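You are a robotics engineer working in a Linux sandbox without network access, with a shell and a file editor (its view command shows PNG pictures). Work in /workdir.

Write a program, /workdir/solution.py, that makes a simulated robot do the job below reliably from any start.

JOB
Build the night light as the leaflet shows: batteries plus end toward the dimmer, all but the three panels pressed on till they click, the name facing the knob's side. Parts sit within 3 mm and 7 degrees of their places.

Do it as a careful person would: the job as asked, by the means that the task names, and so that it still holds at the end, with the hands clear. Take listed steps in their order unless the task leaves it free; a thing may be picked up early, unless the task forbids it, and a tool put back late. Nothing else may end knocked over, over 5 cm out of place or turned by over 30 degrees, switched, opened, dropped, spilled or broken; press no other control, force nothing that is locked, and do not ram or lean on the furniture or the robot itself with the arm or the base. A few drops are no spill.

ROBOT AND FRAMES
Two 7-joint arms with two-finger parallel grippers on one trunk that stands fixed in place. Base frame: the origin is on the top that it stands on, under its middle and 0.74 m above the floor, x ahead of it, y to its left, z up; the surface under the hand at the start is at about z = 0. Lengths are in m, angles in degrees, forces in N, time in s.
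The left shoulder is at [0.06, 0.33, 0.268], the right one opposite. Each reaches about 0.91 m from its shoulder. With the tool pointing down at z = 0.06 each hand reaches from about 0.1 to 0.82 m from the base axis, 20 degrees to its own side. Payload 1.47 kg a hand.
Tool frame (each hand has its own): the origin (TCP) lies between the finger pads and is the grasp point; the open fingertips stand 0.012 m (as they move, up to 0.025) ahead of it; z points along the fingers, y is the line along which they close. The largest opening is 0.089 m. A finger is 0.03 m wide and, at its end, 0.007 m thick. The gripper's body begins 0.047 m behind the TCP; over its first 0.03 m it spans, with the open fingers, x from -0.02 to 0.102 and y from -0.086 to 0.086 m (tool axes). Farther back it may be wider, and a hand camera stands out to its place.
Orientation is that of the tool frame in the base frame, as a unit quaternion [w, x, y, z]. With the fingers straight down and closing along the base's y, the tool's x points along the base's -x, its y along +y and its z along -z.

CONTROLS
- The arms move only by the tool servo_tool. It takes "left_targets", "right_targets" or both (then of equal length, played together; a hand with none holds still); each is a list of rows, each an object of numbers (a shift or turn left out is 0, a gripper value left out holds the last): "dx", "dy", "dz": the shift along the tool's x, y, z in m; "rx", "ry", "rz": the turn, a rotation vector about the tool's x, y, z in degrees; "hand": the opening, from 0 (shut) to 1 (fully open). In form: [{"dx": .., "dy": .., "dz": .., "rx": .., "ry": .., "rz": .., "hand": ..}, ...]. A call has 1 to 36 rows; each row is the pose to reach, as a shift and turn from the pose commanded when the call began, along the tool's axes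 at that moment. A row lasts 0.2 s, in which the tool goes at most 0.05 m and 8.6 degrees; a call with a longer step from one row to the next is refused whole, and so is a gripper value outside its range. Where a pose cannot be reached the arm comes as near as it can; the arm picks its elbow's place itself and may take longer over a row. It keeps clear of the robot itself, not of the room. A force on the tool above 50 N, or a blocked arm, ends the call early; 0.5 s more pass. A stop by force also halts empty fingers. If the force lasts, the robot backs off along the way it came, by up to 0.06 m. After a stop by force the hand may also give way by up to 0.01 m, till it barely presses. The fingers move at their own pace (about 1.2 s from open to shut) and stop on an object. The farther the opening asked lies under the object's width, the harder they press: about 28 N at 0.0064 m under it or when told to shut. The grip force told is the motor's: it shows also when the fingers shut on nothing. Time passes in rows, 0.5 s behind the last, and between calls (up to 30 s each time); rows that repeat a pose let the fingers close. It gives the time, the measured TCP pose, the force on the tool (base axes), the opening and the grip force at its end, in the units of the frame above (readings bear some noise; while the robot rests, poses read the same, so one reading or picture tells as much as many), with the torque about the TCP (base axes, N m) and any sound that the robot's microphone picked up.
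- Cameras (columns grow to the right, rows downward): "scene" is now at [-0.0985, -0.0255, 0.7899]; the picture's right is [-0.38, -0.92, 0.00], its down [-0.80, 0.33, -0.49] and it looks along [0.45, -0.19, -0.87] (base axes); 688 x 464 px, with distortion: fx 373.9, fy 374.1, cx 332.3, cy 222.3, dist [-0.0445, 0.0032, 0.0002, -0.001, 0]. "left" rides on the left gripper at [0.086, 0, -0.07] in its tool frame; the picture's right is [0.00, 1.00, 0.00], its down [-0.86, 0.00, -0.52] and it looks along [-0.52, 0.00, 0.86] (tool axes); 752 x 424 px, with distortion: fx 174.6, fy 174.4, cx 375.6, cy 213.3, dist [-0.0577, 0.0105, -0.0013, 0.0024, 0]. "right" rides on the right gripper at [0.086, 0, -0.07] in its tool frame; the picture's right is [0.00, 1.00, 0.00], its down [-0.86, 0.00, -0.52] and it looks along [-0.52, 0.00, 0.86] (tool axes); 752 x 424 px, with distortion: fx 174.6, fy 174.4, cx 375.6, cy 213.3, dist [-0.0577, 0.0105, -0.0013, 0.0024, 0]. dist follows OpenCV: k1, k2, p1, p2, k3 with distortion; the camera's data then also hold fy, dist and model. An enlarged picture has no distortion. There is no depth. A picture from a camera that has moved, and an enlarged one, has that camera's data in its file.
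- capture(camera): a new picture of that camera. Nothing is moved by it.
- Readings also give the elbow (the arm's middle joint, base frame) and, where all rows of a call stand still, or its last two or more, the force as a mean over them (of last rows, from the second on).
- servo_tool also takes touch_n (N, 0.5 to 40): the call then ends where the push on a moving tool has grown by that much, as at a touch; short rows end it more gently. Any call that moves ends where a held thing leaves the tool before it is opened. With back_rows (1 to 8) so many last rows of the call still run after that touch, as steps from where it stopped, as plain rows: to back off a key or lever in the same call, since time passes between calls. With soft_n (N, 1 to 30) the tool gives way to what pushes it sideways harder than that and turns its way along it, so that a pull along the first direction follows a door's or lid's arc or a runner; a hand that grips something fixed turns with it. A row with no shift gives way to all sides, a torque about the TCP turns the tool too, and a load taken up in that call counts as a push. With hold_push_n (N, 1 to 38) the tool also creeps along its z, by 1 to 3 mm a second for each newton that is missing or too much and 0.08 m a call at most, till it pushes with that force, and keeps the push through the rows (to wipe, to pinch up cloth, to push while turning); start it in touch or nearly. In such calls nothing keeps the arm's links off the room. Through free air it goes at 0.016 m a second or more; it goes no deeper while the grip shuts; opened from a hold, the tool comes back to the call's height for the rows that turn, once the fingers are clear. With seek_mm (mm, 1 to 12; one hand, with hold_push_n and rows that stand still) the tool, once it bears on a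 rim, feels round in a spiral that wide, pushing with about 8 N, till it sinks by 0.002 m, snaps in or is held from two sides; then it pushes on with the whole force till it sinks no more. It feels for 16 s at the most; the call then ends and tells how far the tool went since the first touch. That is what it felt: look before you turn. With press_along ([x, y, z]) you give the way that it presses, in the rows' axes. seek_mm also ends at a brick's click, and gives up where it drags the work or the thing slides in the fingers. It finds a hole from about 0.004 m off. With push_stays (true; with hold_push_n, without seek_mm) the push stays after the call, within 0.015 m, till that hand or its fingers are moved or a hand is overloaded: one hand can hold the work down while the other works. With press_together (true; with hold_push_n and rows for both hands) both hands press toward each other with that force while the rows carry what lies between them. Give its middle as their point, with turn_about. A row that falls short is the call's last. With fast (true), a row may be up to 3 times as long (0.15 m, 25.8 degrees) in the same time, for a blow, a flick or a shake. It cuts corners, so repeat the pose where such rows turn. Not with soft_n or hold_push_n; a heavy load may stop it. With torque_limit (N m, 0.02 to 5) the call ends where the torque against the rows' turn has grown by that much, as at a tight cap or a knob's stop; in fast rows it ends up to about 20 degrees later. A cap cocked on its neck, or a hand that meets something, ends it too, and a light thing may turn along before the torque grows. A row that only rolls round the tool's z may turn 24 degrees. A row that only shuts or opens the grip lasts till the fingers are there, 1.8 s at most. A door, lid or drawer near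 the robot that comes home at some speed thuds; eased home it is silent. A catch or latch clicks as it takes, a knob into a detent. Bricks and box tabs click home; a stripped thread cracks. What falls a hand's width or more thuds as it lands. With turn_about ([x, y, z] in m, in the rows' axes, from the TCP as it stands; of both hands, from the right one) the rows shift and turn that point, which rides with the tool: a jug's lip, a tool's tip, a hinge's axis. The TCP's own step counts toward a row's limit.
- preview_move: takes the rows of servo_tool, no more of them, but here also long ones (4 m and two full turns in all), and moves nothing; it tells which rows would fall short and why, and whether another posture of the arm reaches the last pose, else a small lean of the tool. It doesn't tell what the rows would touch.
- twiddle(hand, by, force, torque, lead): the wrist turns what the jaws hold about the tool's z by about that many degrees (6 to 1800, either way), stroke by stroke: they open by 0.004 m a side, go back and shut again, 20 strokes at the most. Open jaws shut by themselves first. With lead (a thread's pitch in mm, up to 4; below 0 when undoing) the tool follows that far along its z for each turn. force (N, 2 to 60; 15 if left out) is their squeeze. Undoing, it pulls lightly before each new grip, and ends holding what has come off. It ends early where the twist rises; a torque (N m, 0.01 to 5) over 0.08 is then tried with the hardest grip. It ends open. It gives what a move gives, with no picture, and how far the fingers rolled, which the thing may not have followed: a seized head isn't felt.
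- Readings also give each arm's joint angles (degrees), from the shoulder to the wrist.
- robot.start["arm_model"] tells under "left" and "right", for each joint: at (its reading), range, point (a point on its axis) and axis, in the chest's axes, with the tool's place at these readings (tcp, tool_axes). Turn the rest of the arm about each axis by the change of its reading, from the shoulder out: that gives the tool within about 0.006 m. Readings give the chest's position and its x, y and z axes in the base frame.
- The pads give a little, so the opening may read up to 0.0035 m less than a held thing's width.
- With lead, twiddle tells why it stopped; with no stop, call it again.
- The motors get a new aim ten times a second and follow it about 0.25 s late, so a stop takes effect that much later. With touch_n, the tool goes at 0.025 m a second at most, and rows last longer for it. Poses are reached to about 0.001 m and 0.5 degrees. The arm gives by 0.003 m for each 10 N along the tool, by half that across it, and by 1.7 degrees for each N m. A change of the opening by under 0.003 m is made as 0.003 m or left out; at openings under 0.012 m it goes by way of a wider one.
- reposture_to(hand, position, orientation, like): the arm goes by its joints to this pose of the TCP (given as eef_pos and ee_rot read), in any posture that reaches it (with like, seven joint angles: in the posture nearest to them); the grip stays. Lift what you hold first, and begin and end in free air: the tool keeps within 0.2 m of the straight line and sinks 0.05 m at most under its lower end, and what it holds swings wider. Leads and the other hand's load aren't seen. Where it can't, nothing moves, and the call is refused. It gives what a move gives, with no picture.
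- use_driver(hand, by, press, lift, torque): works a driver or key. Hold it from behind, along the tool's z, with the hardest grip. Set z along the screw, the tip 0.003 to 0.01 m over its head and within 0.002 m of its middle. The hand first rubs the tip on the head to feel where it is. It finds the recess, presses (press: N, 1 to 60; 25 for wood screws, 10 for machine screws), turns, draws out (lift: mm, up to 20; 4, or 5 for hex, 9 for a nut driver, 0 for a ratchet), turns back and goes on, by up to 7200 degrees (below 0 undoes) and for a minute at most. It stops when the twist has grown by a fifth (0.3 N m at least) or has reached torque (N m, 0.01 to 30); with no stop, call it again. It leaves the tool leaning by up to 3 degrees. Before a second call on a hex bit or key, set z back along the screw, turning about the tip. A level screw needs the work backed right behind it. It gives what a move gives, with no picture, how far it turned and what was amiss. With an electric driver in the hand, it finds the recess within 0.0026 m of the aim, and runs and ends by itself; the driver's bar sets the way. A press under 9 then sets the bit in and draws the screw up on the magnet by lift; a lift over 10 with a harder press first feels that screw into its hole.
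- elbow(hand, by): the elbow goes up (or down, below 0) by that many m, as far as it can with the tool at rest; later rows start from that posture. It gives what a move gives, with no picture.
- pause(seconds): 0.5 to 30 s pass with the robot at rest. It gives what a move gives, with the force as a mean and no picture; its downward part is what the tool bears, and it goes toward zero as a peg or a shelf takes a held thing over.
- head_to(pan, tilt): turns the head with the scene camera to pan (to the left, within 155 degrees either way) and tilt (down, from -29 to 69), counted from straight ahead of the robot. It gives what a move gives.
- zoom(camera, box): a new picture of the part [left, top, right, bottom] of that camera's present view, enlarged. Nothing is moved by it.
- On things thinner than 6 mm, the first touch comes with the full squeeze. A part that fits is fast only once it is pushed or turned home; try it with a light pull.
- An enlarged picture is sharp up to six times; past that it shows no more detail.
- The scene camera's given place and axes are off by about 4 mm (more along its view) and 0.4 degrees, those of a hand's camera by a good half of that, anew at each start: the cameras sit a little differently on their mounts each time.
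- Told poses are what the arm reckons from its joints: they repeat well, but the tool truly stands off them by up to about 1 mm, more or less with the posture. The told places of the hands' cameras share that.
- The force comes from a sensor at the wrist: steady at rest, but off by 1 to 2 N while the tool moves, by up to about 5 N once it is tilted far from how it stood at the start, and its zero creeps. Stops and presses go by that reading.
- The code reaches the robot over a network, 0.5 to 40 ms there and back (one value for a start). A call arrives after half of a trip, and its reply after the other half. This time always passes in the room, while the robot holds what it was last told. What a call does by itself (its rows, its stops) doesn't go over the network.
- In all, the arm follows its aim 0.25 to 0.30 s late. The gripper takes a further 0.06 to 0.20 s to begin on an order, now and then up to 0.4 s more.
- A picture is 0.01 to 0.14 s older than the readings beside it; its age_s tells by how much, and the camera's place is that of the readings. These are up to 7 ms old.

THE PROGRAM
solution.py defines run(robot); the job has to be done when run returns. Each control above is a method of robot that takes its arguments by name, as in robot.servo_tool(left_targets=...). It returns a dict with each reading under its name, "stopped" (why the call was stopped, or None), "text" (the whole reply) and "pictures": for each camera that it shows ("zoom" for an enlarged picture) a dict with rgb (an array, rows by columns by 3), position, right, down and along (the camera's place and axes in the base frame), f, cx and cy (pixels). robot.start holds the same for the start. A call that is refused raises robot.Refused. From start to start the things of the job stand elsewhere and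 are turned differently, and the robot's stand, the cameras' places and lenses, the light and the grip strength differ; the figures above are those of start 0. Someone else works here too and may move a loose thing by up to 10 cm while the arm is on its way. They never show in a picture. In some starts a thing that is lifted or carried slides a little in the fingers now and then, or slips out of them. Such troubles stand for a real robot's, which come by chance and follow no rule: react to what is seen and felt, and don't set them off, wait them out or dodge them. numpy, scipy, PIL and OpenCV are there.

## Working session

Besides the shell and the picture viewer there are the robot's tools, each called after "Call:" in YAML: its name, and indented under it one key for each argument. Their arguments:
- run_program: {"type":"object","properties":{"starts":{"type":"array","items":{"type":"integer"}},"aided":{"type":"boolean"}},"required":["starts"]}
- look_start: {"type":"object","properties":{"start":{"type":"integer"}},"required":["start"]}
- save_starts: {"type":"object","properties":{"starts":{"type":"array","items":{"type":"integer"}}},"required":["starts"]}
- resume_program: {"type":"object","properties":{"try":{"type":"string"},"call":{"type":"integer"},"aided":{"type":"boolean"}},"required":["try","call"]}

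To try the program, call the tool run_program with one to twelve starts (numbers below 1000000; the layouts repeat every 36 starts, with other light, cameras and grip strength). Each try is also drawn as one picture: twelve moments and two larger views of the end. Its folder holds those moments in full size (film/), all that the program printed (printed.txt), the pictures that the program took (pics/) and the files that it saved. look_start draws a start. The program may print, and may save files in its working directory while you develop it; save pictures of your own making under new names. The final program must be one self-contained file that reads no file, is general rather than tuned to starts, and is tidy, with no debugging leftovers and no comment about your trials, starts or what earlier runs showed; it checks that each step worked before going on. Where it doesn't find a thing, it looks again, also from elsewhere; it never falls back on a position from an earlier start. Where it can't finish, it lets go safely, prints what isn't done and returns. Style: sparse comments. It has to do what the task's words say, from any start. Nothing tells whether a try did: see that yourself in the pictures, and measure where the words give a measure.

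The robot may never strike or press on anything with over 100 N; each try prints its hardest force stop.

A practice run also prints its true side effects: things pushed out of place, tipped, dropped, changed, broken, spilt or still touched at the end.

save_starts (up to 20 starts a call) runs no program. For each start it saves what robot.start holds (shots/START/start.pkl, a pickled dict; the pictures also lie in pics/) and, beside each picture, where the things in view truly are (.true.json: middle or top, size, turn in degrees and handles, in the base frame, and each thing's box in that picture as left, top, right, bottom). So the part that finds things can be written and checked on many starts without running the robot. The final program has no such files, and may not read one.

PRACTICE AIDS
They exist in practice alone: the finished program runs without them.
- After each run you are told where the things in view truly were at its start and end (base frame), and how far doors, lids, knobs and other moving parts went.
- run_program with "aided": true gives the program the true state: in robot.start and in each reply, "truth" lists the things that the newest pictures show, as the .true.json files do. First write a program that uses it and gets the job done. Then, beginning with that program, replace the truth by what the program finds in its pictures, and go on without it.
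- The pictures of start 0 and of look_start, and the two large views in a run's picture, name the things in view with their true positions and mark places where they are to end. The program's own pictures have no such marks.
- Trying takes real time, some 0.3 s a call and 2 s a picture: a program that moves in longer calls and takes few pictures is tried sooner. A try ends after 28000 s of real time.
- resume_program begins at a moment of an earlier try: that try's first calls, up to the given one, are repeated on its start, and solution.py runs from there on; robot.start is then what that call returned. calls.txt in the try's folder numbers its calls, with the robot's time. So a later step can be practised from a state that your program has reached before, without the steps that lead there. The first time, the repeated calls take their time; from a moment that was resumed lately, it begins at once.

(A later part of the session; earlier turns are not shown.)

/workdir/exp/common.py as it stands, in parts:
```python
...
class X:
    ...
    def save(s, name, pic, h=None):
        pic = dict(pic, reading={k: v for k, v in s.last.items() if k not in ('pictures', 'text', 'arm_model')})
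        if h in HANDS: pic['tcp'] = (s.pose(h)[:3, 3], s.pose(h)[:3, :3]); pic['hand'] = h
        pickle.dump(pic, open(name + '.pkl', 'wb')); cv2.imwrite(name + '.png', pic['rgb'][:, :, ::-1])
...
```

```bash
cd /workdir && ls runs/040_start300/pics | grep png | tr '\n' ' '; echo; awk '$2>520 && $2<1100 {print $1,$2,$4}' runs/040_start300/calls.txt | awk '{ if ($3!=last) {printf "\n%s %s %s", $1,$2,$3; n=1} else {printf "."}; last=$3}'; cat src/i_plans.py
```

```text
000_left.png 000_right.png 000_scene.png 008_zoom.png 009_zoom.png 012_scene.png 013_zoom.png 014_zoom.png 015_zoom.png 016_zoom.png 017_zoom.png 018_zoom.png 024_zoom.png 030_zoom.png 039_zoom.png 050_zoom.png 054_zoom.png 074_zoom.png 075_zoom.png 095_zoom.png 1008_zoom.png 100_zoom.png 1013_zoom.png 1017_zoom.png 1042_zoom.png 1047_zoom.png 1051_zoom.png 1059_scene.png 1060_zoom.png 1061_zoom.png 1062_zoom.png 1063_zoom.png 1064_zoom.png 1065_zoom.png 1070_zoom.png 1077_zoom.png 1082_zoom.png 1089_zoom.png 1096_scene.png 1097_zoom.png 1098_zoom.png 1099_zoom.png 109_zoom.png 1100_zoom.png 1101_zoom.png 1102_zoom.png 1108_zoom.png 1132_zoom.png 1141_zoom.png 1148_scene.png 1149_zoom.png 1150_zoom.png 1151_zoom.png 1152_zoom.png 1153_zoom.png 1154_zoom.png 1160_zoom.png 1164_zoom.png 1171_zoom.png 1178_zoom.png 1186_scene.png 1187_zoom.png 1188_zoom.png 1189_zoom.png 1190_zoom.png 1191_zoom.png 1192_zoom.png 1198_zoom.png 1206_zoom.png 1211_zoom.png 1215_zoom.png 133_zoom.png 137_zoom.png 158_zoom.png 159_zoom.png 179_zoom.png 184_zoom.png 193_zoom.png 202_zoom.png 206_zoom.png 210_zoom.png 217_scene.png 218_zoom.png 219_zoom.png 220_zoom.png 221_zoom.png 222_zoom.png 223_zoom.png 228_zoom.png 231_zoom.png 236_zoom.png 247_zoom.png 251_zoom.png 288_zoom.png 293_zoom.png 324_zoom.png 328_zoom.png 337_zoom.png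 348_zoom.png 352_zoom.png 371_zoom.png 372_zoom.png 395_zoom.png 399_zoom.png 407_zoom.png 420_zoom.png 423_zoom.png 490_zoom.png 510_zoom.png 534_zoom.png 545_zoom.png 549_zoom.png 559_zoom.png 564_zoom.png 572_zoom.png 581_zoom.png 584_zoom.png 676_zoom.png 684_zoom.png 686_zoom.png 688_zoom.png 691_zoom.png 693_zoom.png 696_zoom.png 744_zoom.png 749_zoom.png 753_zoom.png 776_zoom.png 781_zoom.png 785_zoom.png 810_zoom.png 815_zoom.png 819_zoom.png 842_zoom.png 847_zoom.png 851_zoom.png 876_zoom.png 881_zoom.png 885_zoom.png 909_zoom.png 914_zoom.png 918_zoom.png 942_zoom.png 947_zoom.png 951_zoom.png 975_zoom.png 980_zoom.png 984_zoom.png 

388 520.6 servo_tool.................................................
438 563.8 reposture_to....
443 571.5 pause
444 571.5 zoom
445 575.8 servo_tool..............
460 590.3 pause
461 591.5 reposture_to
462 592.6 pause
463 592.6 zoom
464 596.8 servo_tool...............
480 612.1 pause
481 616.2 reposture_to..
484 622.4 servo_tool
485 623.4 pause
486 623.4 zoom
487 626.4 reposture_to.......
495 640.8 pause
496 640.8 zoom
497 643.7 reposture_to.
499 646.1 pause
500 646.2 zoom
501 656.7 reposture_to.....
507 665.5 servo_tool.
509 670.7 pause
510 670.8 zoom
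511 674.8 servo_tool.
513 679.8 pause
514 679.9 zoom
515 681.7 servo_tool.....
521 689.0 pause
522 689.1 zoom
523 690.5 reposture_to.....
529 702.4 servo_tool
530 703.4 pause
531 703.4 zoom
532 707.3 servo_tool
533 708.4 pause
534 708.4 zoom
535 714.5 servo_tool.....................................................................................
621 784.5 pause
622 785.9 servo_tool
623 786.9 pause
624 787.0 zoom
625 788.2 reposture_to...
629 797.3 servo_tool
630 798.3 pause
631 798.4 zoom
632 801.1 pause
633 801.1 zoom
634 833.2 pause
635 833.2 zoom
636 865.2 pause
637 865.3 zoom
638 897.3 pause
639 897.4 zoom
640 929.4 pause
641 929.5 zoom
642 961.5 pause
643 963.0 reposture_to........
652 977.9 servo_tool.............
666 1023.4 reposture_to...
670 1034.3 servo_tool............
683 1047.4 reposture_to.
685 1050.4 servo_tool
686 1051.5 pause
687 1051.5 zoom
688 1052.5 reposture_to..
691 1057.4 pause
692 1057.5 zoom
693 1058.5 reposture_to.
695 1062.4 pause
696 1062.5 zoom
697 1094.5 servo_tool
698 1095.4 reposture_to.

# ---------------------------------------------------------------- choosing grasps

# In mm: width between the pads, openings to come and to let go with, height of the fingertips on the part,
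# how far over its seat it first meets the night light, and how far at most it rests if it went in right.
Handling = namedtuple("Handling", "width entry release tips meets rests")
HANDLING = {
    **dict.fromkeys(CELLS, Handling(14, 26, 20, 4, 9.5, 8)), "strip": Handling(14, 28, 19, 7.7, 5.5, 3.4),
    "cover": Handling(58, 76, 70, 18, 5, 2.9), "knob": Handling(21, 36, 29, 4, 7, 5.3),
    "star": Handling(4, 20, 14, 51, 12, 7), "name": Handling(4, 20, 14, 78, 12, 7), "moon": Handling(4, 20, 14, 52, 12, 7),
}
# In mm: how high up a fallen panel can be taken by its edges, and its width there.
EDGE_HOLDS = {"star": ((44, 28), (6, 18)), "moon": ((59, 45.7), (6, 26)), "name": ((78, 71.4), (55, 71.4), (6, 50))}
# The way round that a battery is taken slantwise, how far past its middle, and its width there.
CELL_HOLDS = ((0, 0, 49.5), (180, 0, 49.5), (90, 0, 14), (-90, 0, 14), (90, -12, 14), (-90, -12, 14))
# The pose is the tool's in the part's frame. Only a final grasp will do for bringing the part into its seat.
Grasp = namedtuple("Grasp", "cost pose width entry release final")
Put = namedtuple("Put", "merit column twin")
Plan = namedtuple("Plan", "merit grasp column")


def top_grasps(name):
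    part = HANDLING[name]
    offsets = {"strip": (0, 25, -25, 50, -50), "cover": (0, 30, -30, 60, -60)}.get(name, (0,))
    tilts = (0, 15, -15, 30, -30, 45, -45, 55, -55)[:1 if name in CELLS else 9 if name in PANELS else 5]
    rolls = (0, 12, -12, 24, -24) if name in CELLS else (0,)
    yaws = range(0, 360, 30) if name == "knob" else (0, 180)
    for offset, yaw, tilt, roll in itertools.product(offsets, yaws, tilts, rolls):
        tips = part.tips + (13 * np.sin(np.radians(abs(tilt))) if name in ("strip", "knob") else 9 * (abs(tilt) > 30))
        axis = 7 if name in CELLS else tips
        pivot = pointing_down((offset * MM, 0, axis * MM), yaw) @ frame(rotation=turn("y", tilt) @ turn("x", roll))
        cost = (abs(offset) / 15 + abs(tilt) / (2 if name == "strip" else 5) + abs(roll) / 4) * MM
        tool = pivot @ frame((0, 0, (axis - tips) * MM - tip_lead(part.width * MM)))
        # A camera that comes close over the cover would see nothing of the base.
        blind = name == "cover" and np.all(np.abs(apply(tool, (0.086, 0, -0.07))) < (0.13, 1, 0.07))
        yield Grasp(cost, tool, *np.multiply(part[:3], MM), not blind)


def sparing_grasps():
    """Shallow and off-centre grasps of a battery that is hemmed in: by its sides, or by its ends."""
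    sides = [((x, 0, z), yaw, 14) for x in (0, 14, -14, 28, -28) for z in (3, 6) for yaw in (0, 180)]
    ends = [((0.3, y, z), yaw, 49.5) for y in (0, 11, -11) for z in (5, 10) for yaw in (90, -90)]
    for tips, yaw, width in sides + ends:
        tool = pointing_down(np.multiply(tips, MM), yaw) @ frame((0, 0, -tip_lead(width * MM)))
        cost = 20 + tips[2] / 2 + np.hypot(*tips[:2]) / 8
        yield Grasp(cost * MM, tool, *np.array([width, width + 12, width + 7]) * MM, False)


def corner_holds(name):
    """Where the corner of a finger may go: a frame whose x is gripped, the tilt from its z to its y,
    how deep and how high in it, the width there (all in mm), and whether that is a final grasp."""
    if name == "knob":
        for yaw, tilt in itertools.product(range(0, 360, 30), (45, 35, 55, 135, 125)):
            reach = 1 + 29 * np.sin(np.radians(tilt))
            yield flat(0, 0, 0, yaw), tilt, 10.3, reach if tilt < 90 else 17 - reach, 21.3, tilt < 90
    elif name in CELLS:
        for tilt, (yaw, depth, width) in itertools.product((45, 30, 55), CELL_HOLDS):
            across, up, _ = turn("z", tilt) @ (28.6, 0, 0)
            yield flat(0, 0, 0, yaw), tilt, depth + across, 2 + up, width, False
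    elif name in PANELS:
        for yaw, tilt, (height, width) in itertools.product((0, 180), (45, 35, 55, 70, 90), EDGE_HOLDS[name]):
            yield flat(0, 0, 0, yaw), tilt, 2.2, height, width, height > 12
    elif name in PLAIN:
        middle, half = BULK[name][0]
        for end, side, tilt, height in itertools.product((90, -90), range(0, 360, 90), (45, 35, 55, 90), (20, 50)):
            spin = turn("y", end) @ turn("z", side)
            width, thickness, _ = 2 * half @ np.abs(spin) / MM
            yield middle @ frame(rotation=spin), tilt, min(20, thickness - 1.5) - thickness / 2, height, width, False


def corner_grasps(name):
    """Slanted grasps, by the fingers' corners, with which a quarter turn stands a lying part up."""
    for (place, tilt, depth, height, width, final), camera_side in itertools.product(corner_holds(name), (1, -1)):
        spin = turn("x", -tilt) @ turn("z", -90 * camera_side) @ DOWN
        corner = (14.3 * MM * (-camera_side if tilt <= 90 else camera_side), 0, tip_lead(width * MM) - 0.9 * MM)
        tool = place @ frame(np.array([0, -depth, height]) * MM, spin) @ frame(np.negative(corner))
        cost = 20 + abs(tilt % 90.1 - 45) / 8 + 4 * (not final) + 2 * (name in PLAIN and height > 20) + 4 * (name in CELLS)
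        yield Grasp(cost * MM, tool, *np.array([width, width + 12, width + 7]) * MM, final)


@functools.cache
def grasps(name):
    """All ways to hold a part, cheapest first; each also with jaws that open less, for a tight place."""
    wide = [*top_grasps(name), *(sparing_grasps() if name in CELLS else ()), *corner_grasps(name)]
    tight = [grasp._replace(cost=grasp.cost + 5 * MM, entry=grasp.width + 6 * MM,
                            release=min(grasp.release, grasp.width + 6 * MM)) for grasp in wide]
    return sorted(wide + tight, key=lambda grasp: grasp.cost)


def fingertips(opening):
    outside = opening / 2 + 0.007
    return np.array(list(itertools.product((-0.0143, 0.0143), (-outside, outside), [tip_lead(opening) - 0.9 * MM])))


def twins(name, pose):
    """The poses in which a part looks and works the same."""
    if name in CELLS:
        return [pose @ LYING @ flat(0, 0, 0, roll) @ inv(LYING) for roll in range(-24, 25, 12)]
    return [pose @ flat(0, 0, 0, yaw) for yaw in range(0, 360, {"knob": 30, "strip": 180}.get(name, 360))]


def stage_of(name, pose):
    return int(np.argmax([max(pose[2, :3] @ rest[2, :3] for rest in rests) for rests in RESTS[name]]))


def best_of(options):
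    return max(filter(None, options), key=lambda option: option[0], default=None)


class Planner:
    MIDDLE = (0.3, 0.0)

    def __init__(self, room):
        self.room, self.shoves = room, []

    def column(self, name, pose, hand, grasp, opening):
        """The way down to the part in that pose with that grasp, or None."""
        tool = pose @ grasp.pose
        if tool[2, 2] > -0.55 or abs(tool[2, 1]) > 0.65:
            return None
        holder, seated = holder_of(name, pose), self.room.is_seated(name, pose)
        tips = apply(tool, np.vstack([fingertips(opening), fingertips(grasp.width)]))
        if tips[:, 2].min() < (pose[2, 3] if holder else 0) - 1.5 * MM or seated and not grasp.final:
            return None
        touching = [thing for thing in self.room.built if thing != "knob"] if seated else [holder]
        with self.room.without(name):
            return self.room.column(hand, tool, self.room.climb(name, pose), opening, (name, inv(grasp.pose)), touching)

    def picks(self, name, pose):
        """A function that gives, and remembers, the column for taking the part with a hand and its nth grasp."""
        return functools.cache(lambda hand, n: self.column(name, pose, hand, grasps(name)[n], grasps(name)[n].entry))

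    def to_put(self, name, hand, grasp, pose):
        """The best column for putting the part there with level jaws, and the twin pose that goes with it.
        A panel held by its edges may go in either way round; the name is then turned afterwards."""
        turned = [pose @ flat(0, 0, 0, 180)] if name in PANELS and grasp.width > 0.01 and pose[2, 2] > 0.9 else []
        options = []
        for twin in twins(name, pose) + turned:
            column = abs((twin @ grasp.pose)[2, 1]) < 0.1 and self.column(name, twin, hand, grasp, grasp.release)
            detour = 0.012 * (name == "name" and twin[:3, 1] @ pose[:3, 1] < 0)
            options.append(column and Put(column.merit - detour, column, inv(pose) @ twin))
        return best_of(options)

    def to_carry(self, name, picks, goal, enough=ENOUGH_ROOM - 0.005):
        best = None
        for n, grasp in enumerate(grasps(name)):
            if best and best.merit > enough - grasp.cost:
                break
            for hand in HANDS:
                pick = picks(hand, n)
                put = pick and (not best or pick.merit - grasp.cost > best.merit) and self.to_put(name, hand, grasp, goal)
                best = best_of([best, put and Plan(min(pick.merit, put.merit) - grasp.cost, grasp, pick)])
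        return best

    def room_round(self, name, poses):
        """How far a part in each of those poses is from all else."""
        balls = balls_round(name)
        with self.room.without(name):
            return box_gaps(np.array([apply(pose, balls[:, :3]) for pose in poses]), balls[:, 3], self.room.boxes())

    def free_places(self, name, stage):
        """Free places for a part on the table, the roomiest first."""
        for rest in RESTS[name][stage]:
            spots = np.array([flat(x, y, 0, yaw) for x in np.arange(0.2, 0.46, 0.04)
                              for y in np.arange(-0.42, 0.3, 0.04) for yaw in range(0, 360, 30)])
            gaps = self.room_round(name, spots @ rest)
            merits = np.minimum(gaps, 0.06) - 0.05 * np.linalg.norm(spots[:, :2, 3] - self.MIDDLE, axis=1)
            yield from (spots[i] @ rest for i in np.argsort(-merits)[:280:7] if gaps[i] > 0.015)

    def stopovers(self, name, start, reaches):
        """The free places that reaches accepts and from which the part can be carried to its seat, or a stage nearer."""
        direct = filter(reaches, self.free_places(name, 0))
        for _ in range(8):
            plans = [(self.to_carry(name, self.picks(name, place), self.room.seat(name)), place)
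                     for place in itertools.islice(direct, 6)]
            plans = sorted((pair for pair in plans if pair[0]), key=lambda pair: -pair[0].merit)
            yield from (place for _, place in plans)
        for stage in range(1, stage_of(name, start) + 1):
            for place in filter(reaches, self.free_places(name, stage)):
                picks = self.picks(name, place)
                if any(self.to_carry(name, picks, goal, -1) for goal in self.free_places(name, stage - 1)):
                    yield place

    def to_fetch(self, name):
        """A plan to carry the part to its seat, or else to a stopover."""
        start = self.room.poses[name]
        carry = functools.partial(self.to_carry, name, self.picks(name, start))
        stopovers = self.stopovers(name, start, lambda place: carry(place, -1))
        return carry(self.room.seat(name)) or next(map(carry, stopovers), None)

    def to_shove(self, name):
        """For a part that is hemmed in: the column over it, the tool's pose on it and a step into the open; or None."""
        pose = self.room.poses[name]
        middle, centres = middle_of(name, pose), apply(pose, balls_round(name)[:, :3])
        steps = np.array([turn("z", yaw)[:, 0] for yaw in range(0, 360, 30)]) * (0.024 if name in ROUND else 0.05)
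        merits = sum(self.room_round(name, [frame(share * step) @ pose for step in steps]) for share in (0.3, 1))
        merits -= 0.3 * np.linalg.norm((middle + steps)[:, :2] - self.MIDDLE, axis=1)
        for place, step in self.shoves:
            merits -= 0.02 * (np.linalg.norm(place - middle) < 0.012) * (unit(steps) @ unit(step)).clip(0) ** 3
        points = [middle, *centres[np.argsort(np.linalg.norm(centres - middle, axis=1))][3:20:4]]
        tops = [point + (1 - first_hit(point + UP, -UP[None], [(SOLIDS[name], pose)])[1].clip(0, 2)) * UP for point in points]
        steps = steps[np.argsort(-merits)[:3]]
        for step, top, tilt, yaw, hand in itertools.product(steps, tops, (0, 30), range(0, 360, 30), HANDS):
            tool = pointing_down(top, yaw) @ frame(rotation=turn("y", tilt)) @ frame((0, 0, -tip_lead(0)))
            with self.room.without(name):
                start, end = (self.room.column(hand, at, 0.11, 0.0, touching=[None]) for at in (tool, frame(step) @ tool))
            if start and end:
                self.shoves.append((middle, step))
                return start, tool, step
        return None

    def to_press(self, name):
        """A plan for pressing on the part's top with the shut fingertips."""
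        top, seat, best = 2 * BULK[name][0][1][2], self.room.seat(name), None
        for roll in (0, 12, -12, 24, -24):
            cost = abs(roll) / 3 * MM
            if best and best.merit > ENOUGH_ROOM - 0.005 - cost:
                break
            for yaw, hand in itertools.product(range(0, 360, 30 if name in ("knob", "cover") else 180), HANDS):
                edge = pointing_down((0, 0, top), yaw) @ frame(rotation=turn("x", roll))
                tool = edge @ frame((0, -0.006 * np.sign(roll), -tip_lead(0)))
                column = self.room.column(hand, seat @ tool, self.room.climb(name, seat) - top, 0.0, touching=self.room.built)
                best = best_of([best, column and Plan(column.merit - cost, Grasp(cost, tool, 0, 0, 0, True), column)])
        return best
```

```bash
cd /workdir && python3 - <<'E'
from PIL import Image
names=['545','549','559','564','572','581','584','676','684','686','688','696']
ims=[Image.open(f'runs/040_start300/pics/{n}_zoom.png').convert('RGB') for n in names]
W=520;H=330
sheet=Image.new('RGB',(W*3,H*4))
from PIL import ImageDraw
for i,(n,im) in enumerate(zip(names,ims)):
    im.thumbnail((W,H)); ImageDraw.Draw(im).text((4,4),n,fill=(255,0,0)); sheet.paste(im,(i%3*W,i//3*H))
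sheet.save('pics/s300.png')
E
cat src/e_room.py
```

```text
# ---------------------------------------------------------------- planning free ways

LEAST_ROOM, ENOUGH_ROOM, TRAVEL_HEIGHT = 0.004, 0.02, 0.13
# The robot itself refuses to come closer than this to its other arm and to the same arm.
ARMS_APART, LINKS_APART = 0.018, 0.01
Column = namedtuple("Column", "merit hand posture opening balls")


def other(hand):
    return HANDS[1 - HANDS.index(hand)]


def balls_round(name):
    """Balls that cover a part, in its own frame."""
    pose, half = BULK[name][0]
    cell = max(2 * half.min(), 0.012)
    counts = np.ceil(2 * half / cell - 0.1).astype(int)
    grid = itertools.product(*[((np.arange(n) + 0.5) / n * 2 - 1) * h for n, h in zip(counts, half)])
    centres = apply(pose, list(grid))
    return np.c_[centres, np.full(len(centres), 0.85 * np.linalg.norm(half / counts))]


def ball_gaps(centres, radii, other_centres, other_radii):
    """For each posture, the least gap between two sets of balls."""
    squares = dots(centres, centres)[..., None] + dots(other_centres, other_centres)[..., None, :]
    squares = squares - 2 * centres @ np.swapaxes(other_centres, -1, -2)
    return (np.sqrt(np.maximum(squares, 0)) - radii[:, None] - other_radii).min((1, 2))


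def box_gaps(centres, radii, boxes):
    gaps = np.full(len(centres), 1.0)
    for pose, half in boxes:
        out = np.abs(apply(inv(pose), centres)) - half
        distance = np.linalg.norm(np.maximum(out, 0), axis=-1) + np.minimum(out.max(-1), 0)
        gaps = np.minimum(gaps, (distance - radii).min(1))
    return gaps


def folded(heading, lean):
    return np.radians((heading, lean, 0, 45 - lean / 2, 0, 135 - lean / 2, 0))


def awkwardness(q):
    degrees = np.degrees(np.abs(q))
    near_limits = (12 * np.maximum(degrees[:, 6] - 156, 0) + 12 * np.maximum(degrees[:, 3] - 170, 0)
                   + 6 * np.maximum(-np.degrees(q[:, 1]) - 60, 0))
    return (degrees[:, 2] + 2 * degrees[:, 4] + near_limits + 100 * (q[:, 5] < 0.1)) / 100


class Room:
    """What stands where, as far as it is known, and how clear of it an arm can move."""

    def __init__(self, arms):
        self.arms = arms
        self.poses, self.posture, self.opening = {}, {}, {}
        self.built, self.done = ["base"], []
        self.load = dict.fromkeys(HANDS)
        self.barred = {hand: [] for hand in HANDS}
        self.random = np.random.default_rng(0)

    @property
    def anchor(self):
        """The part by which the night light is seen."""
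        return "cover" if "cover" in self.built else "base"

    def seat(self, name):
        return self.poses["base"] @ SEATS[name]

    def is_seated(self, name, pose):
        """Whether a part in that pose is about where it, or its like, belongs."""
        return any(gap_between(pose, self.seat(like))[0] < 0.012 for like in ORDER if SOLIDS[like] is SOLIDS[name])

    def lies_over(self, pose, name):
        return name in self.poses and np.all(np.abs(apply(inv(self.poses[name]), pose[:3, 3])[:2]) < BULK[name][0][1][:2])

    def riders(self, name):
        """What moves along with a thing: the rest of the night light, or a holder and all in it."""
        if name == self.anchor:
            return [rider for rider in self.built if rider != name]
        holder = name in self.poses and holder_of(name, self.poses[name])
        return [rider for rider, pose in self.poses.items()
                if holder and rider != name and holder in (rider, holder_of(rider, pose))]

    def note(self, name, pose):
        if name == self.anchor:
            self.poses.update({rider: pose @ inv(SEATS[name]) @ SEATS[rider] for rider in self.riders(name)})
        elif self.riders(name) and holder_of(name, pose) and gap_between(pose, self.poses[name])[1] < 30:
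            move = pose @ inv(self.poses[name])
            self.poses.update({rider: move @ self.poses[rider] for rider in self.riders(name)})
        self.poses[name] = pose

    @contextlib.contextmanager
    def without(self, name):
        known = self.poses
        self.poses = {rest: pose for rest, pose in known.items() if rest != name}
        try:
            yield
        finally:
            self.poses = known

    def boxes(self, ignore=()):
        return [(pose @ piece[0], piece[1]) for name, pose in self.poses.items() for piece in BULK[name]
                if name not in ignore or piece is SHAFT]

    def travel_height(self, point):
        """How high a hand and its load have to be to get away from over point."""
        tops = [corners_of(name, pose)[:, 2].max() + 0.02 for name, pose in self.poses.items()
                if name in ORDER and np.linalg.norm((middle_of(name, pose) - point)[:2]) < 0.12]
        return max([TRAVEL_HEIGHT, *tops])

    def climb(self, name, pose):
        """How far a part has to be raised from there to travel."""
        with self.without(name):
            return max(self.travel_height(middle_of(name, pose)) - corners_of(name, pose)[:, 2].min(), 0.04)

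    @staticmethod
    def hand_bulk(opening, load):
        balls = [hand_balls(opening), finger_balls(opening)]
        if load:
            part = balls_round(load[0])
            balls.append(np.c_[apply(load[1], part[:, :3]), part[:, 3]])
        return np.vstack(balls)

    def bulk(self, hand, q, opening, load):
        """The centres for each posture, the radii and the link of all balls of an arm; 8 is the fingers and load."""
        arm, balls = self.arms[hand], self.hand_bulk(opening, load)
        tool = arm.tool_at(q)
        carried = balls[:, :3] @ np.swapaxes(tool[:, :3, :3], 1, 2) + tool[:, None, :3, 3]
        link = np.where(np.arange(len(balls)) < len(hand_balls(opening)), 7, 8)
        return (np.concatenate([arm.balls(q), carried], 1), np.r_[arm.ball_radius, balls[:, 3]],
                np.r_[arm.ball_link, link])

    def swept(self, hand, q, opening, load):
        centres, radii, _ = self.bulk(hand, q, opening, load)
        return np.c_[np.vstack(centres), np.tile(radii, len(centres))]

    def standing(self, hand, load=True):
        return self.swept(hand, self.posture[hand], self.opening[hand], load and self.load[hand])

    def clearance(self, hand, q, opening, load=None, touching=None, alone=False, floor=0.0):
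        """The least gap for each posture. With touching, the fingers may meet the table and those things."""
        centres, radii, link = self.bulk(hand, q, opening, load)
        robot = np.vstack([MAST_BALLS, self.standing(other(hand))[:3 if alone else None] + (0, 0, 0, ARMS_APART)])
        body, tips = (link > 1) & (link < 8), link == 8
        gaps = [ball_gaps(centres[:, link > 0], radii[link > 0], robot[:, :3], robot[:, 3]),
                box_gaps(centres[:, body], radii[body], self.boxes()),
                box_gaps(centres[:, tips], radii[tips], self.boxes(touching or ())) + (0.0055 if touching else 0),
                (centres[..., 2] - radii)[:, body if touching else link > 1].min(1) - floor]
        for far, near in ((link >= 5, link <= 2), (link >= 7, link <= 4), (link == 4, link <= 1)):
            gaps.append(ball_gaps(centres[:, far], radii[far], centres[:, near], radii[near]) - LINKS_APART)
        return np.min(gaps, 0)

    def apart(self, hand, a, b):
        """The farthest that any part of the arm lies from its like in another posture."""
        centres = self.bulk(hand, np.array([a, b]), self.opening[hand], None)[0]
        return np.linalg.norm(centres[0] - centres[1], axis=1).max()

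    def unbar(self):
        self.barred = {hand: [] for hand in HANDS}

    def is_barred(self, hand, q):
        return any(np.abs(q - barred).max() < 0.2 for barred in self.barred[hand])

    def easy_postures(self, hand, tool):
        q = self.arms[hand].postures(tool)
        cost = awkwardness(q)
        order = np.argsort(cost)
        order = order[cost[order] < 2.2]
        return q[np.r_[order[:2], order[2::3]][:9]]

    def posture_near(self, hand, tool, q):
        found = self.arms[hand].postures(tool, q[6] + np.radians(np.r_[-12:-2, -2:2:0.2, 2:13]))
        steps = found - q
        # With the upper arm upright, its first and third joints may make up for each other.
        steps[:, 2] += steps[:, 0]
        steps[:, 0] *= min(0.25 + 2 * abs(q[1]), 1)
        costs = np.abs(steps) @ (0.5, 1, 0.3, 1, 1, 1, 2)
        return found[costs.argmin()] if len(found) and np.abs(steps[costs.argmin()]).max() < 1.0 else None

    def rest_postures(self, hand):
        """Postures with the hand high over its own shoulder."""
        inward = -90 * np.sign(self.arms[hand].shoulder[1]) * self.arms[hand].sense
        return np.array([folded(inward + swing, lean) for swing in (0, 35, -35, 70, -70)
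                         for lean in (-20, -44, -8, 10) if swing <= 0 or lean <= -20])

    def rest_for(self, hand, balls):
        """The rest posture that leaves those balls the most room, and that room."""
        q = self.rest_postures(hand)
        centres, radii, _ = self.bulk(hand, q, self.opening[hand], self.load[hand])
        gaps = np.minimum(ball_gaps(centres, radii, balls[:, :3], balls[:, 3] + ARMS_APART),
                          self.clearance(hand, q, self.opening[hand], self.load[hand], alone=True))
        gaps -= [0.02 * self.is_barred(hand, posture) for posture in q]
        best = np.argmax(np.minimum(gaps, 0.04) - 0.002 * np.abs(q - self.posture[hand]) @ JOINT_REACH)
        return q[best], gaps[best]

    def column(self, hand, tool, height, opening, load=None, touching=None):
        """The best way to come straight down to tool from that much higher, or None."""
        q = self.easy_postures(hand, tool)
        if not len(q):
            return None
        gaps = self.clearance(hand, q, opening, None, touching, alone=True)
        merits = np.minimum(gaps, ENOUGH_ROOM) - 0.004 * awkwardness(q) - 0.0005 * np.abs(q - self.posture[hand]) @ JOINT_REACH
        for i in np.argsort(-merits)[:3]:
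            line = [q[i]]
            for share in (0.5, 1.0) if height else ():
                line.append(None if line[-1] is None else self.posture_near(hand, raised(tool, share * height), line[-1]))
            if gaps[i] < LEAST_ROOM or line[-1] is None or self.is_barred(hand, line[-1]):
                continue
            line = np.array(line)
            balls = self.swept(hand, line, opening, load)
            gap = min(self.rest_for(other(hand), balls)[1], *self.clearance(hand, line[-1], opening, load, alone=True),
                      *self.clearance(hand, line, opening, None, touching, alone=True))
            if gap >= LEAST_ROOM:
                return Column(merits[i] - max(min(gaps[i], ENOUGH_ROOM) - gap, 0), hand, line[-1], opening, balls)
        return None

    def straight(self, hand, *tools):
        """The least gap on straight lines from where the tool is through tools."""
        line, here = [self.posture[hand]], self.arms[hand].tool_at(self.posture[hand])[0]
        for start, end in zip((here, *tools), tools):
            for share in (1 / 3, 2 / 3, 1):
                line.append(self.posture_near(hand, start @ twist(share * untwist(inv(start) @ end)), line[-1]))
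                if line[-1] is None:
                    return -1.0
        return self.clearance(hand, np.array(line[1:]), self.opening[hand], self.load[hand]).min()

    def gap_at(self, hand, tool):
        """The least gap, but for the load, with the tool at a pose nearby."""
        q = self.posture_near(hand, tool, self.posture[hand])
        return -1.0 if q is None else self.clearance(hand, q[None], self.opening[hand], touching=self.built)[0]

    def gaps_aloft(self, hand, q):
        return self.clearance(hand, q, self.opening[hand], self.load[hand], floor=TRAVEL_HEIGHT - 0.045)

    def way(self, hand, goal):
        """Postures to pass on the way to goal, or None."""
        start, gaps = self.posture[hand], functools.partial(self.gaps_aloft, hand)
        ends = gaps(np.array([start, goal]))
        for margin in (0.03, 0.015, 0.005) if ends[1] > 0 else ():
            def free(a, b):
                q = np.linspace(a, b, int(np.abs(b - a) @ JOINT_REACH / 0.025) + 2)
                slack = [gap - 0.002 + 0.12 * np.abs(q - end) @ JOINT_REACH for end, gap in zip((start, goal), ends)]
                return np.all(gaps(q) >= np.minimum(margin, np.minimum(*slack)))

            if free(start, goal):
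                return [goal]
            for extra in (0, 40, 70):
                found = self.search(self.waypoints(hand, start, goal, extra, margin), free)
                if found:
                    return found
        return None

    def waypoints(self, hand, start, goal, extra, margin):
        """Start and goal, raised and folded postures over them, and so many random ones."""
        nodes = [start, goal]
        for q in (start, goal):
            tool = self.arms[hand].tool_at(q)[0]
            lifted = [self.posture_near(hand, raised(tool, height), q) for height in (0.05, 0.12, 0.22)]
            heading = np.clip(np.degrees(q[0] + q[2]), -165, 165)
            nodes += [posture for posture in lifted if posture is not None] + [folded(heading, -20), folded(heading, 0)]
        q = self.random.uniform(np.minimum(start, goal) - 0.5, np.maximum(start, goal) + 0.5, (160, 7))
        q[:, 1], q[:, 3] = self.random.uniform((-0.9, 0.8), (0.8, 2.8), (160, 2)).T
        q[:, 2], q[:, 4], q[:, 5], q[:, 6] = 0, 0, np.pi - q[:, 1] - q[:, 3], np.clip(q[:, 6], -2.8, 2.8)
        q[::2] = start + self.random.uniform(0, 1, (80, 1)) * (goal - start) + self.random.normal(0, 0.35, (80, 7))
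        low, high = self.arms[hand].range.T
        q = np.vstack([self.rest_postures(hand)[:1], q[np.all((q > low + 0.1) & (q < high - 0.1), 1)]])
        return np.vstack([nodes, q[self.gaps_aloft(hand, q) > margin + 0.005][:extra + 1]])

    @staticmethod
    def search(nodes, free):
        """The shortest free way from the first node to the second; its legs are checked as they are needed."""
        lengths, checked = np.abs(nodes[:, None] - nodes) @ JOINT_REACH + 0.1, set()
        for _ in range(120):
            before = shortest_path(lengths, indices=0, return_predecessors=True)[1]
            if before[1] < 0:
                break
            route = [1]
            while route[0]:
                route.insert(0, before[route[0]])
            for a, b in zip(route, route[1:]):
                if (a, b) not in checked and not free(nodes[a], nodes[b]):
                    lengths[a, b] = lengths[b, a] = 0
                    break
                checked.add((a, b))
            else:
                return list(nodes[route[1:]])
        return None
```

View /workdir/pics/s300.png

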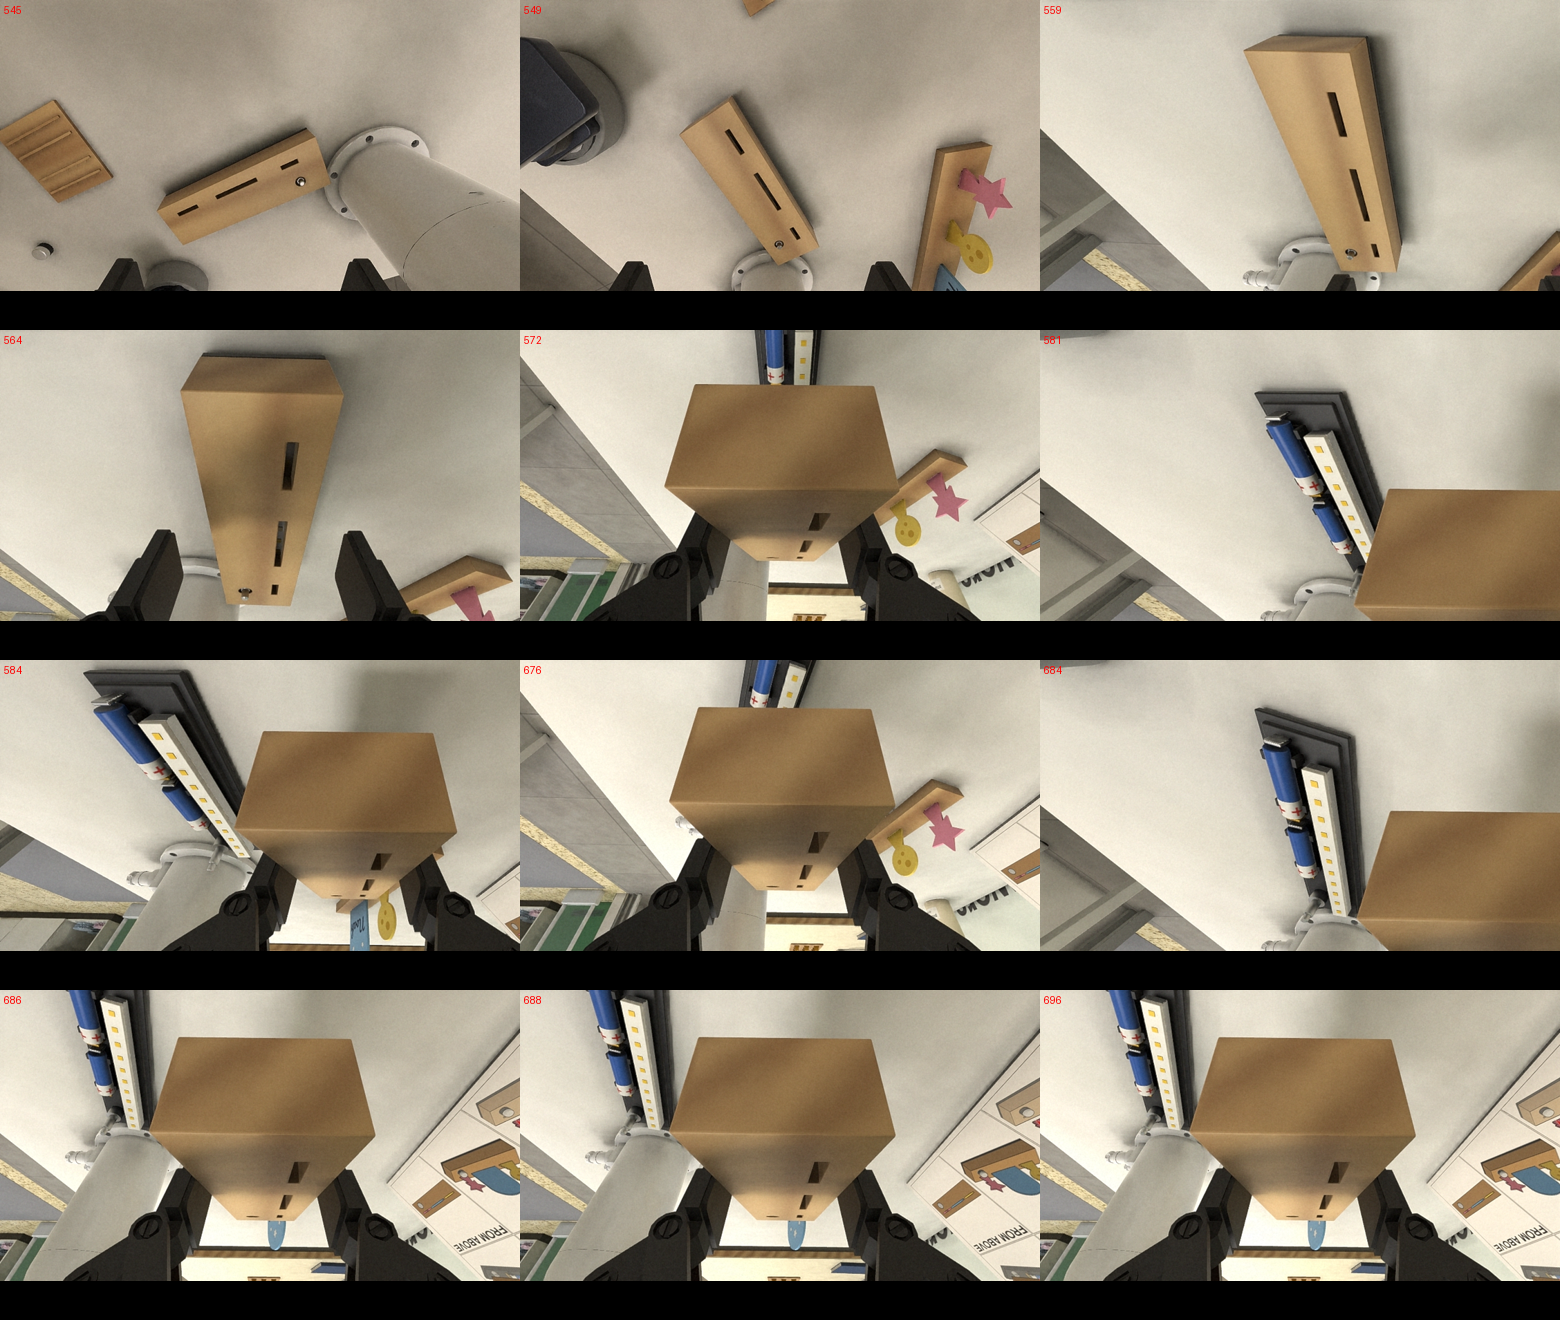

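```bash
cd /workdir && python3 - <<'E'
from PIL import Image, ImageDraw
names=['371','372','395','399','407','420','423','490','510','534']
ims=[Image.open(f'runs/040_start300/pics/{n}_zoom.png').convert('RGB') for n in names]
W=520;H=300
sheet=Image.new('RGB',(W*3,H*4))
for i,(n,im) in enumerate(zip(names,ims)):
    im.thumbnail((W,H)); ImageDraw.Draw(im).text((4,4),n,fill=(255,0,0)); sheet.paste(im,(i%3*W,i//3*H))
sheet.save('pics/s300b.png')
E
awk '$2>330 && $2<620 {print $1,$2,$4}' runs/040_start300/calls.txt | awk '{ if ($3!=last) {printf "\n%s %s %s", $1,$2,$3; n=1} else {printf "."}; last=$3}'; cat exp/dbg.py exp/quiet.py; cat dev/brief.py
```

```text
250 330.4 servo_tool
251 331.5 pause
252 331.5 zoom
253 335.5 servo_tool.
255 338.6 pause
256 338.6 zoom
257 342.8 servo_tool.....
263 352.6 reposture_to.
265 360.6 servo_tool............
278 376.2 reposture_to....
283 385.4 servo_tool
284 386.4 pause
285 386.4 zoom
286 387.6 servo_tool.
288 393.5 pause
289 393.5 zoom
290 394.8 servo_tool.....
296 401.6 pause
297 401.7 zoom
298 403.5 reposture_to........
307 413.8 pause
308 413.9 zoom
309 418.1 servo_tool
310 419.1 pause
311 419.2 zoom
312 420.6 servo_tool..............
327 434.6 reposture_to.
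329 436.5 pause
330 436.6 zoom.
332 441.0 servo_tool...........
344 458.6 reposture_to.....
350 468.5 servo_tool
351 469.5 pause
352 469.6 zoom
353 471.3 servo_tool.
355 476.7 pause
356 476.7 zoom
357 478.7 servo_tool.....
363 486.2 pause
364 486.2 zoom
365 487.6 reposture_to........
374 502.2 servo_tool
375 503.2 pause
376 503.2 zoom
377 507.1 servo_tool
378 508.2 pause
379 508.2 zoom
380 514.2 servo_tool.........................................................
438 563.8 reposture_to....
443 571.5 pause
444 571.5 zoom
445 575.8 servo_tool..............
460 590.3 pause
461 591.5 reposture_to
462 592.6 pause
463 592.6 zoom
464 596.8 servo_tool...............
480 612.1 pause
481 616.2 reposture_to.

import pickle, time
np.set_printoptions(precision=2, suppress=True, linewidth=170)
LEVEL = 2
LOG = open('log.txt', 'w'); _print = print
def print(*a):
    _print(*a); log('PRINT', *a)
NAMES={'night light base':'base','wooden cover':'cover','white light strip':'strip','dimmer knob':'knob','pink star panel':'star','yellow moon panel':'moon','blue name panel':'name','panel stand':'stand','battery board':'board','leaflet':'leaflet'}
DBG = dict(calls=0, truth={}, pics=0, t=0)
def log(*a, level=1):
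    if level <= LEVEL: _print(f"[{DBG['calls']}/{DBG['pics']}]", *a, flush=True, file=LOG)
_call = Body.call
def call(self, control, **kw):
    DBG['calls'] += 1
    try: r = _call(self, control, **kw)
    except Trouble as t:
        log('REFUSED', control, kw.get('hand'), np.round(kw.get('like', 0)), {h: np.degrees(q).round() for h, q in self.room.posture.items()}, t); raise
    if r.get('heard'): log('HEARD', r['heard'])
    if r.get('stopped'): log('STOPPED', control, r['stopped'][:75], {h: self.tool[h][:3, 3].round(3) for h in HANDS if self.room.load[h]}, level=1)
    if control in ('zoom', 'capture'):
        DBG['pics'] += 1
        if 'truth' in r: DBG['truth'] = r['truth']
    return r
Body.call = call
_view = Eyes.view
def view(self, camera, picture, fingers=False):
    v = _view(self, camera, picture, fingers)
    pickle.dump(dict(jpg=cv2.imencode('.png', np.uint8(v.rgb))[1], pose=v.pose, focal=v.focal, centre=v.centre, clear=np.packbits(v.clear > .5), camera=camera, tool=dict(self.body.tool), poses=dict(self.room.poses), load=dict(self.room.load), built=list(self.room.built), done=list(self.room.done), opening=dict(self.room.opening), posture=dict(self.room.posture), truth=DBG['truth']), open(f"v{DBG['pics']}.pkl", 'wb'))
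    return v
Eyes.view = view
_advance = Job.advance
def advance(self, name):
    try: _advance(self, name)
    except Trouble: raise
    except Exception:
        import traceback; log('PRINT EXC', traceback.format_exc()[-700:]); raise
Job.advance = advance
HALF = {'base': 0, 'cover': 18, 'strip': 6.8, 'knob': 8.5, 'star': 41, 'moon': 41, 'name': 55, **dict.fromkeys(CELLS, 7), 'stand': 8.5, 'board': 4.5}
def report(tag, who, name, hand=None):
    room, body = who.room, who.body
    pose = body.tool[hand] @ room.load[hand][1] if hand else room.poses[name]
    T = [t for t in DBG['truth'] if NAMES.get(t['name'], CELLS[0] if t['name'] == 'battery' else None) == (CELLS[0] if name in CELLS else name)]
    line = f'  {tag} {name} {np.round(pose[:3, 3] * 1e3, 1)} {yaw_of(pose):.1f}'
    if T and tag not in ('aimed', 'released'):
        mid = apply(pose, [0, 0, HALF[name] * MM]); t = min(T, key=lambda t: np.linalg.norm(t['centre'] - mid))
        line += f" err {np.round((mid - t['centre']) @ levelled(pose, 0)[:3, :3] * 1e3, 1)[:2 if name == 'base' else 3]} {wrap(yaw_of(pose) - t['yaw']):.1f} tilt {t.get('tilt')}"
    log(line, level=1 if T or tag == 'stock' else 2)
_reposture = Body.reposture
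def reposture(self, hand, q, halvings=2):
    q0 = self.room.posture[hand]
    try: _reposture(self, hand, q, halvings)
    except Trouble as t:
        if 'another' in str(t) and halvings == 2: log('   OTHER', hand, np.degrees(q0).round(), np.degrees(q).round(), np.degrees(self.room.posture[hand]).round(), self.tool[hand][:3, 3])
        raise
Body.reposture = reposture
_print = lambda *a, _p=_print, **k: _p(*a, **k) if k or not str(a[0]).startswith('Trouble') else None
import sys,re,glob
for R in sorted(glob.glob(f'/workdir/runs/{sys.argv[1]}*')):
    out=[]; 
    for l in open(R+'/log.txt'):
        m=re.match(r'\[(\d+)/(\d+)\] +(.*)',l)
        if not m: continue
        c,p,t=m.groups(); t=t.replace(' battery','').replace('the ','')
        if t.startswith('plan'):
            w=t.replace('[',' ').replace(']',' ').split(); out.append(f"|{w[1]}:{w[2][0]}{float(w[3]):.0f}"+(f"t{w[-1]}" if w[-1]!='0' else ''))
        elif t.startswith('rests'): out.append(t.split()[2])
        elif t.startswith('DROP'): out.append(f"\n  DROP@{p} z{t.replace('[',' ').replace(']',' ').split()[4]}")
        elif t.startswith('PRINT'): out.append(f"<{p}:"+re.sub(r'Trouble: |stopped( in row \d+)? \(\w+ hand\): |; commanded.*|\.$','',t[6:])[:48]+'>') if 'Trouble: left tool' not in t else 0
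        elif t.startswith('HEARD') and 'snap' not in t and 'click' not in t: out.append(t[6:])
        elif t.startswith(('posture','REFUSED')): out.append(t[:8])
        elif t.startswith(('shove','drag')): out.append(t[:40])
    print('==',R.split('/')[-1],' '.join(out))
```

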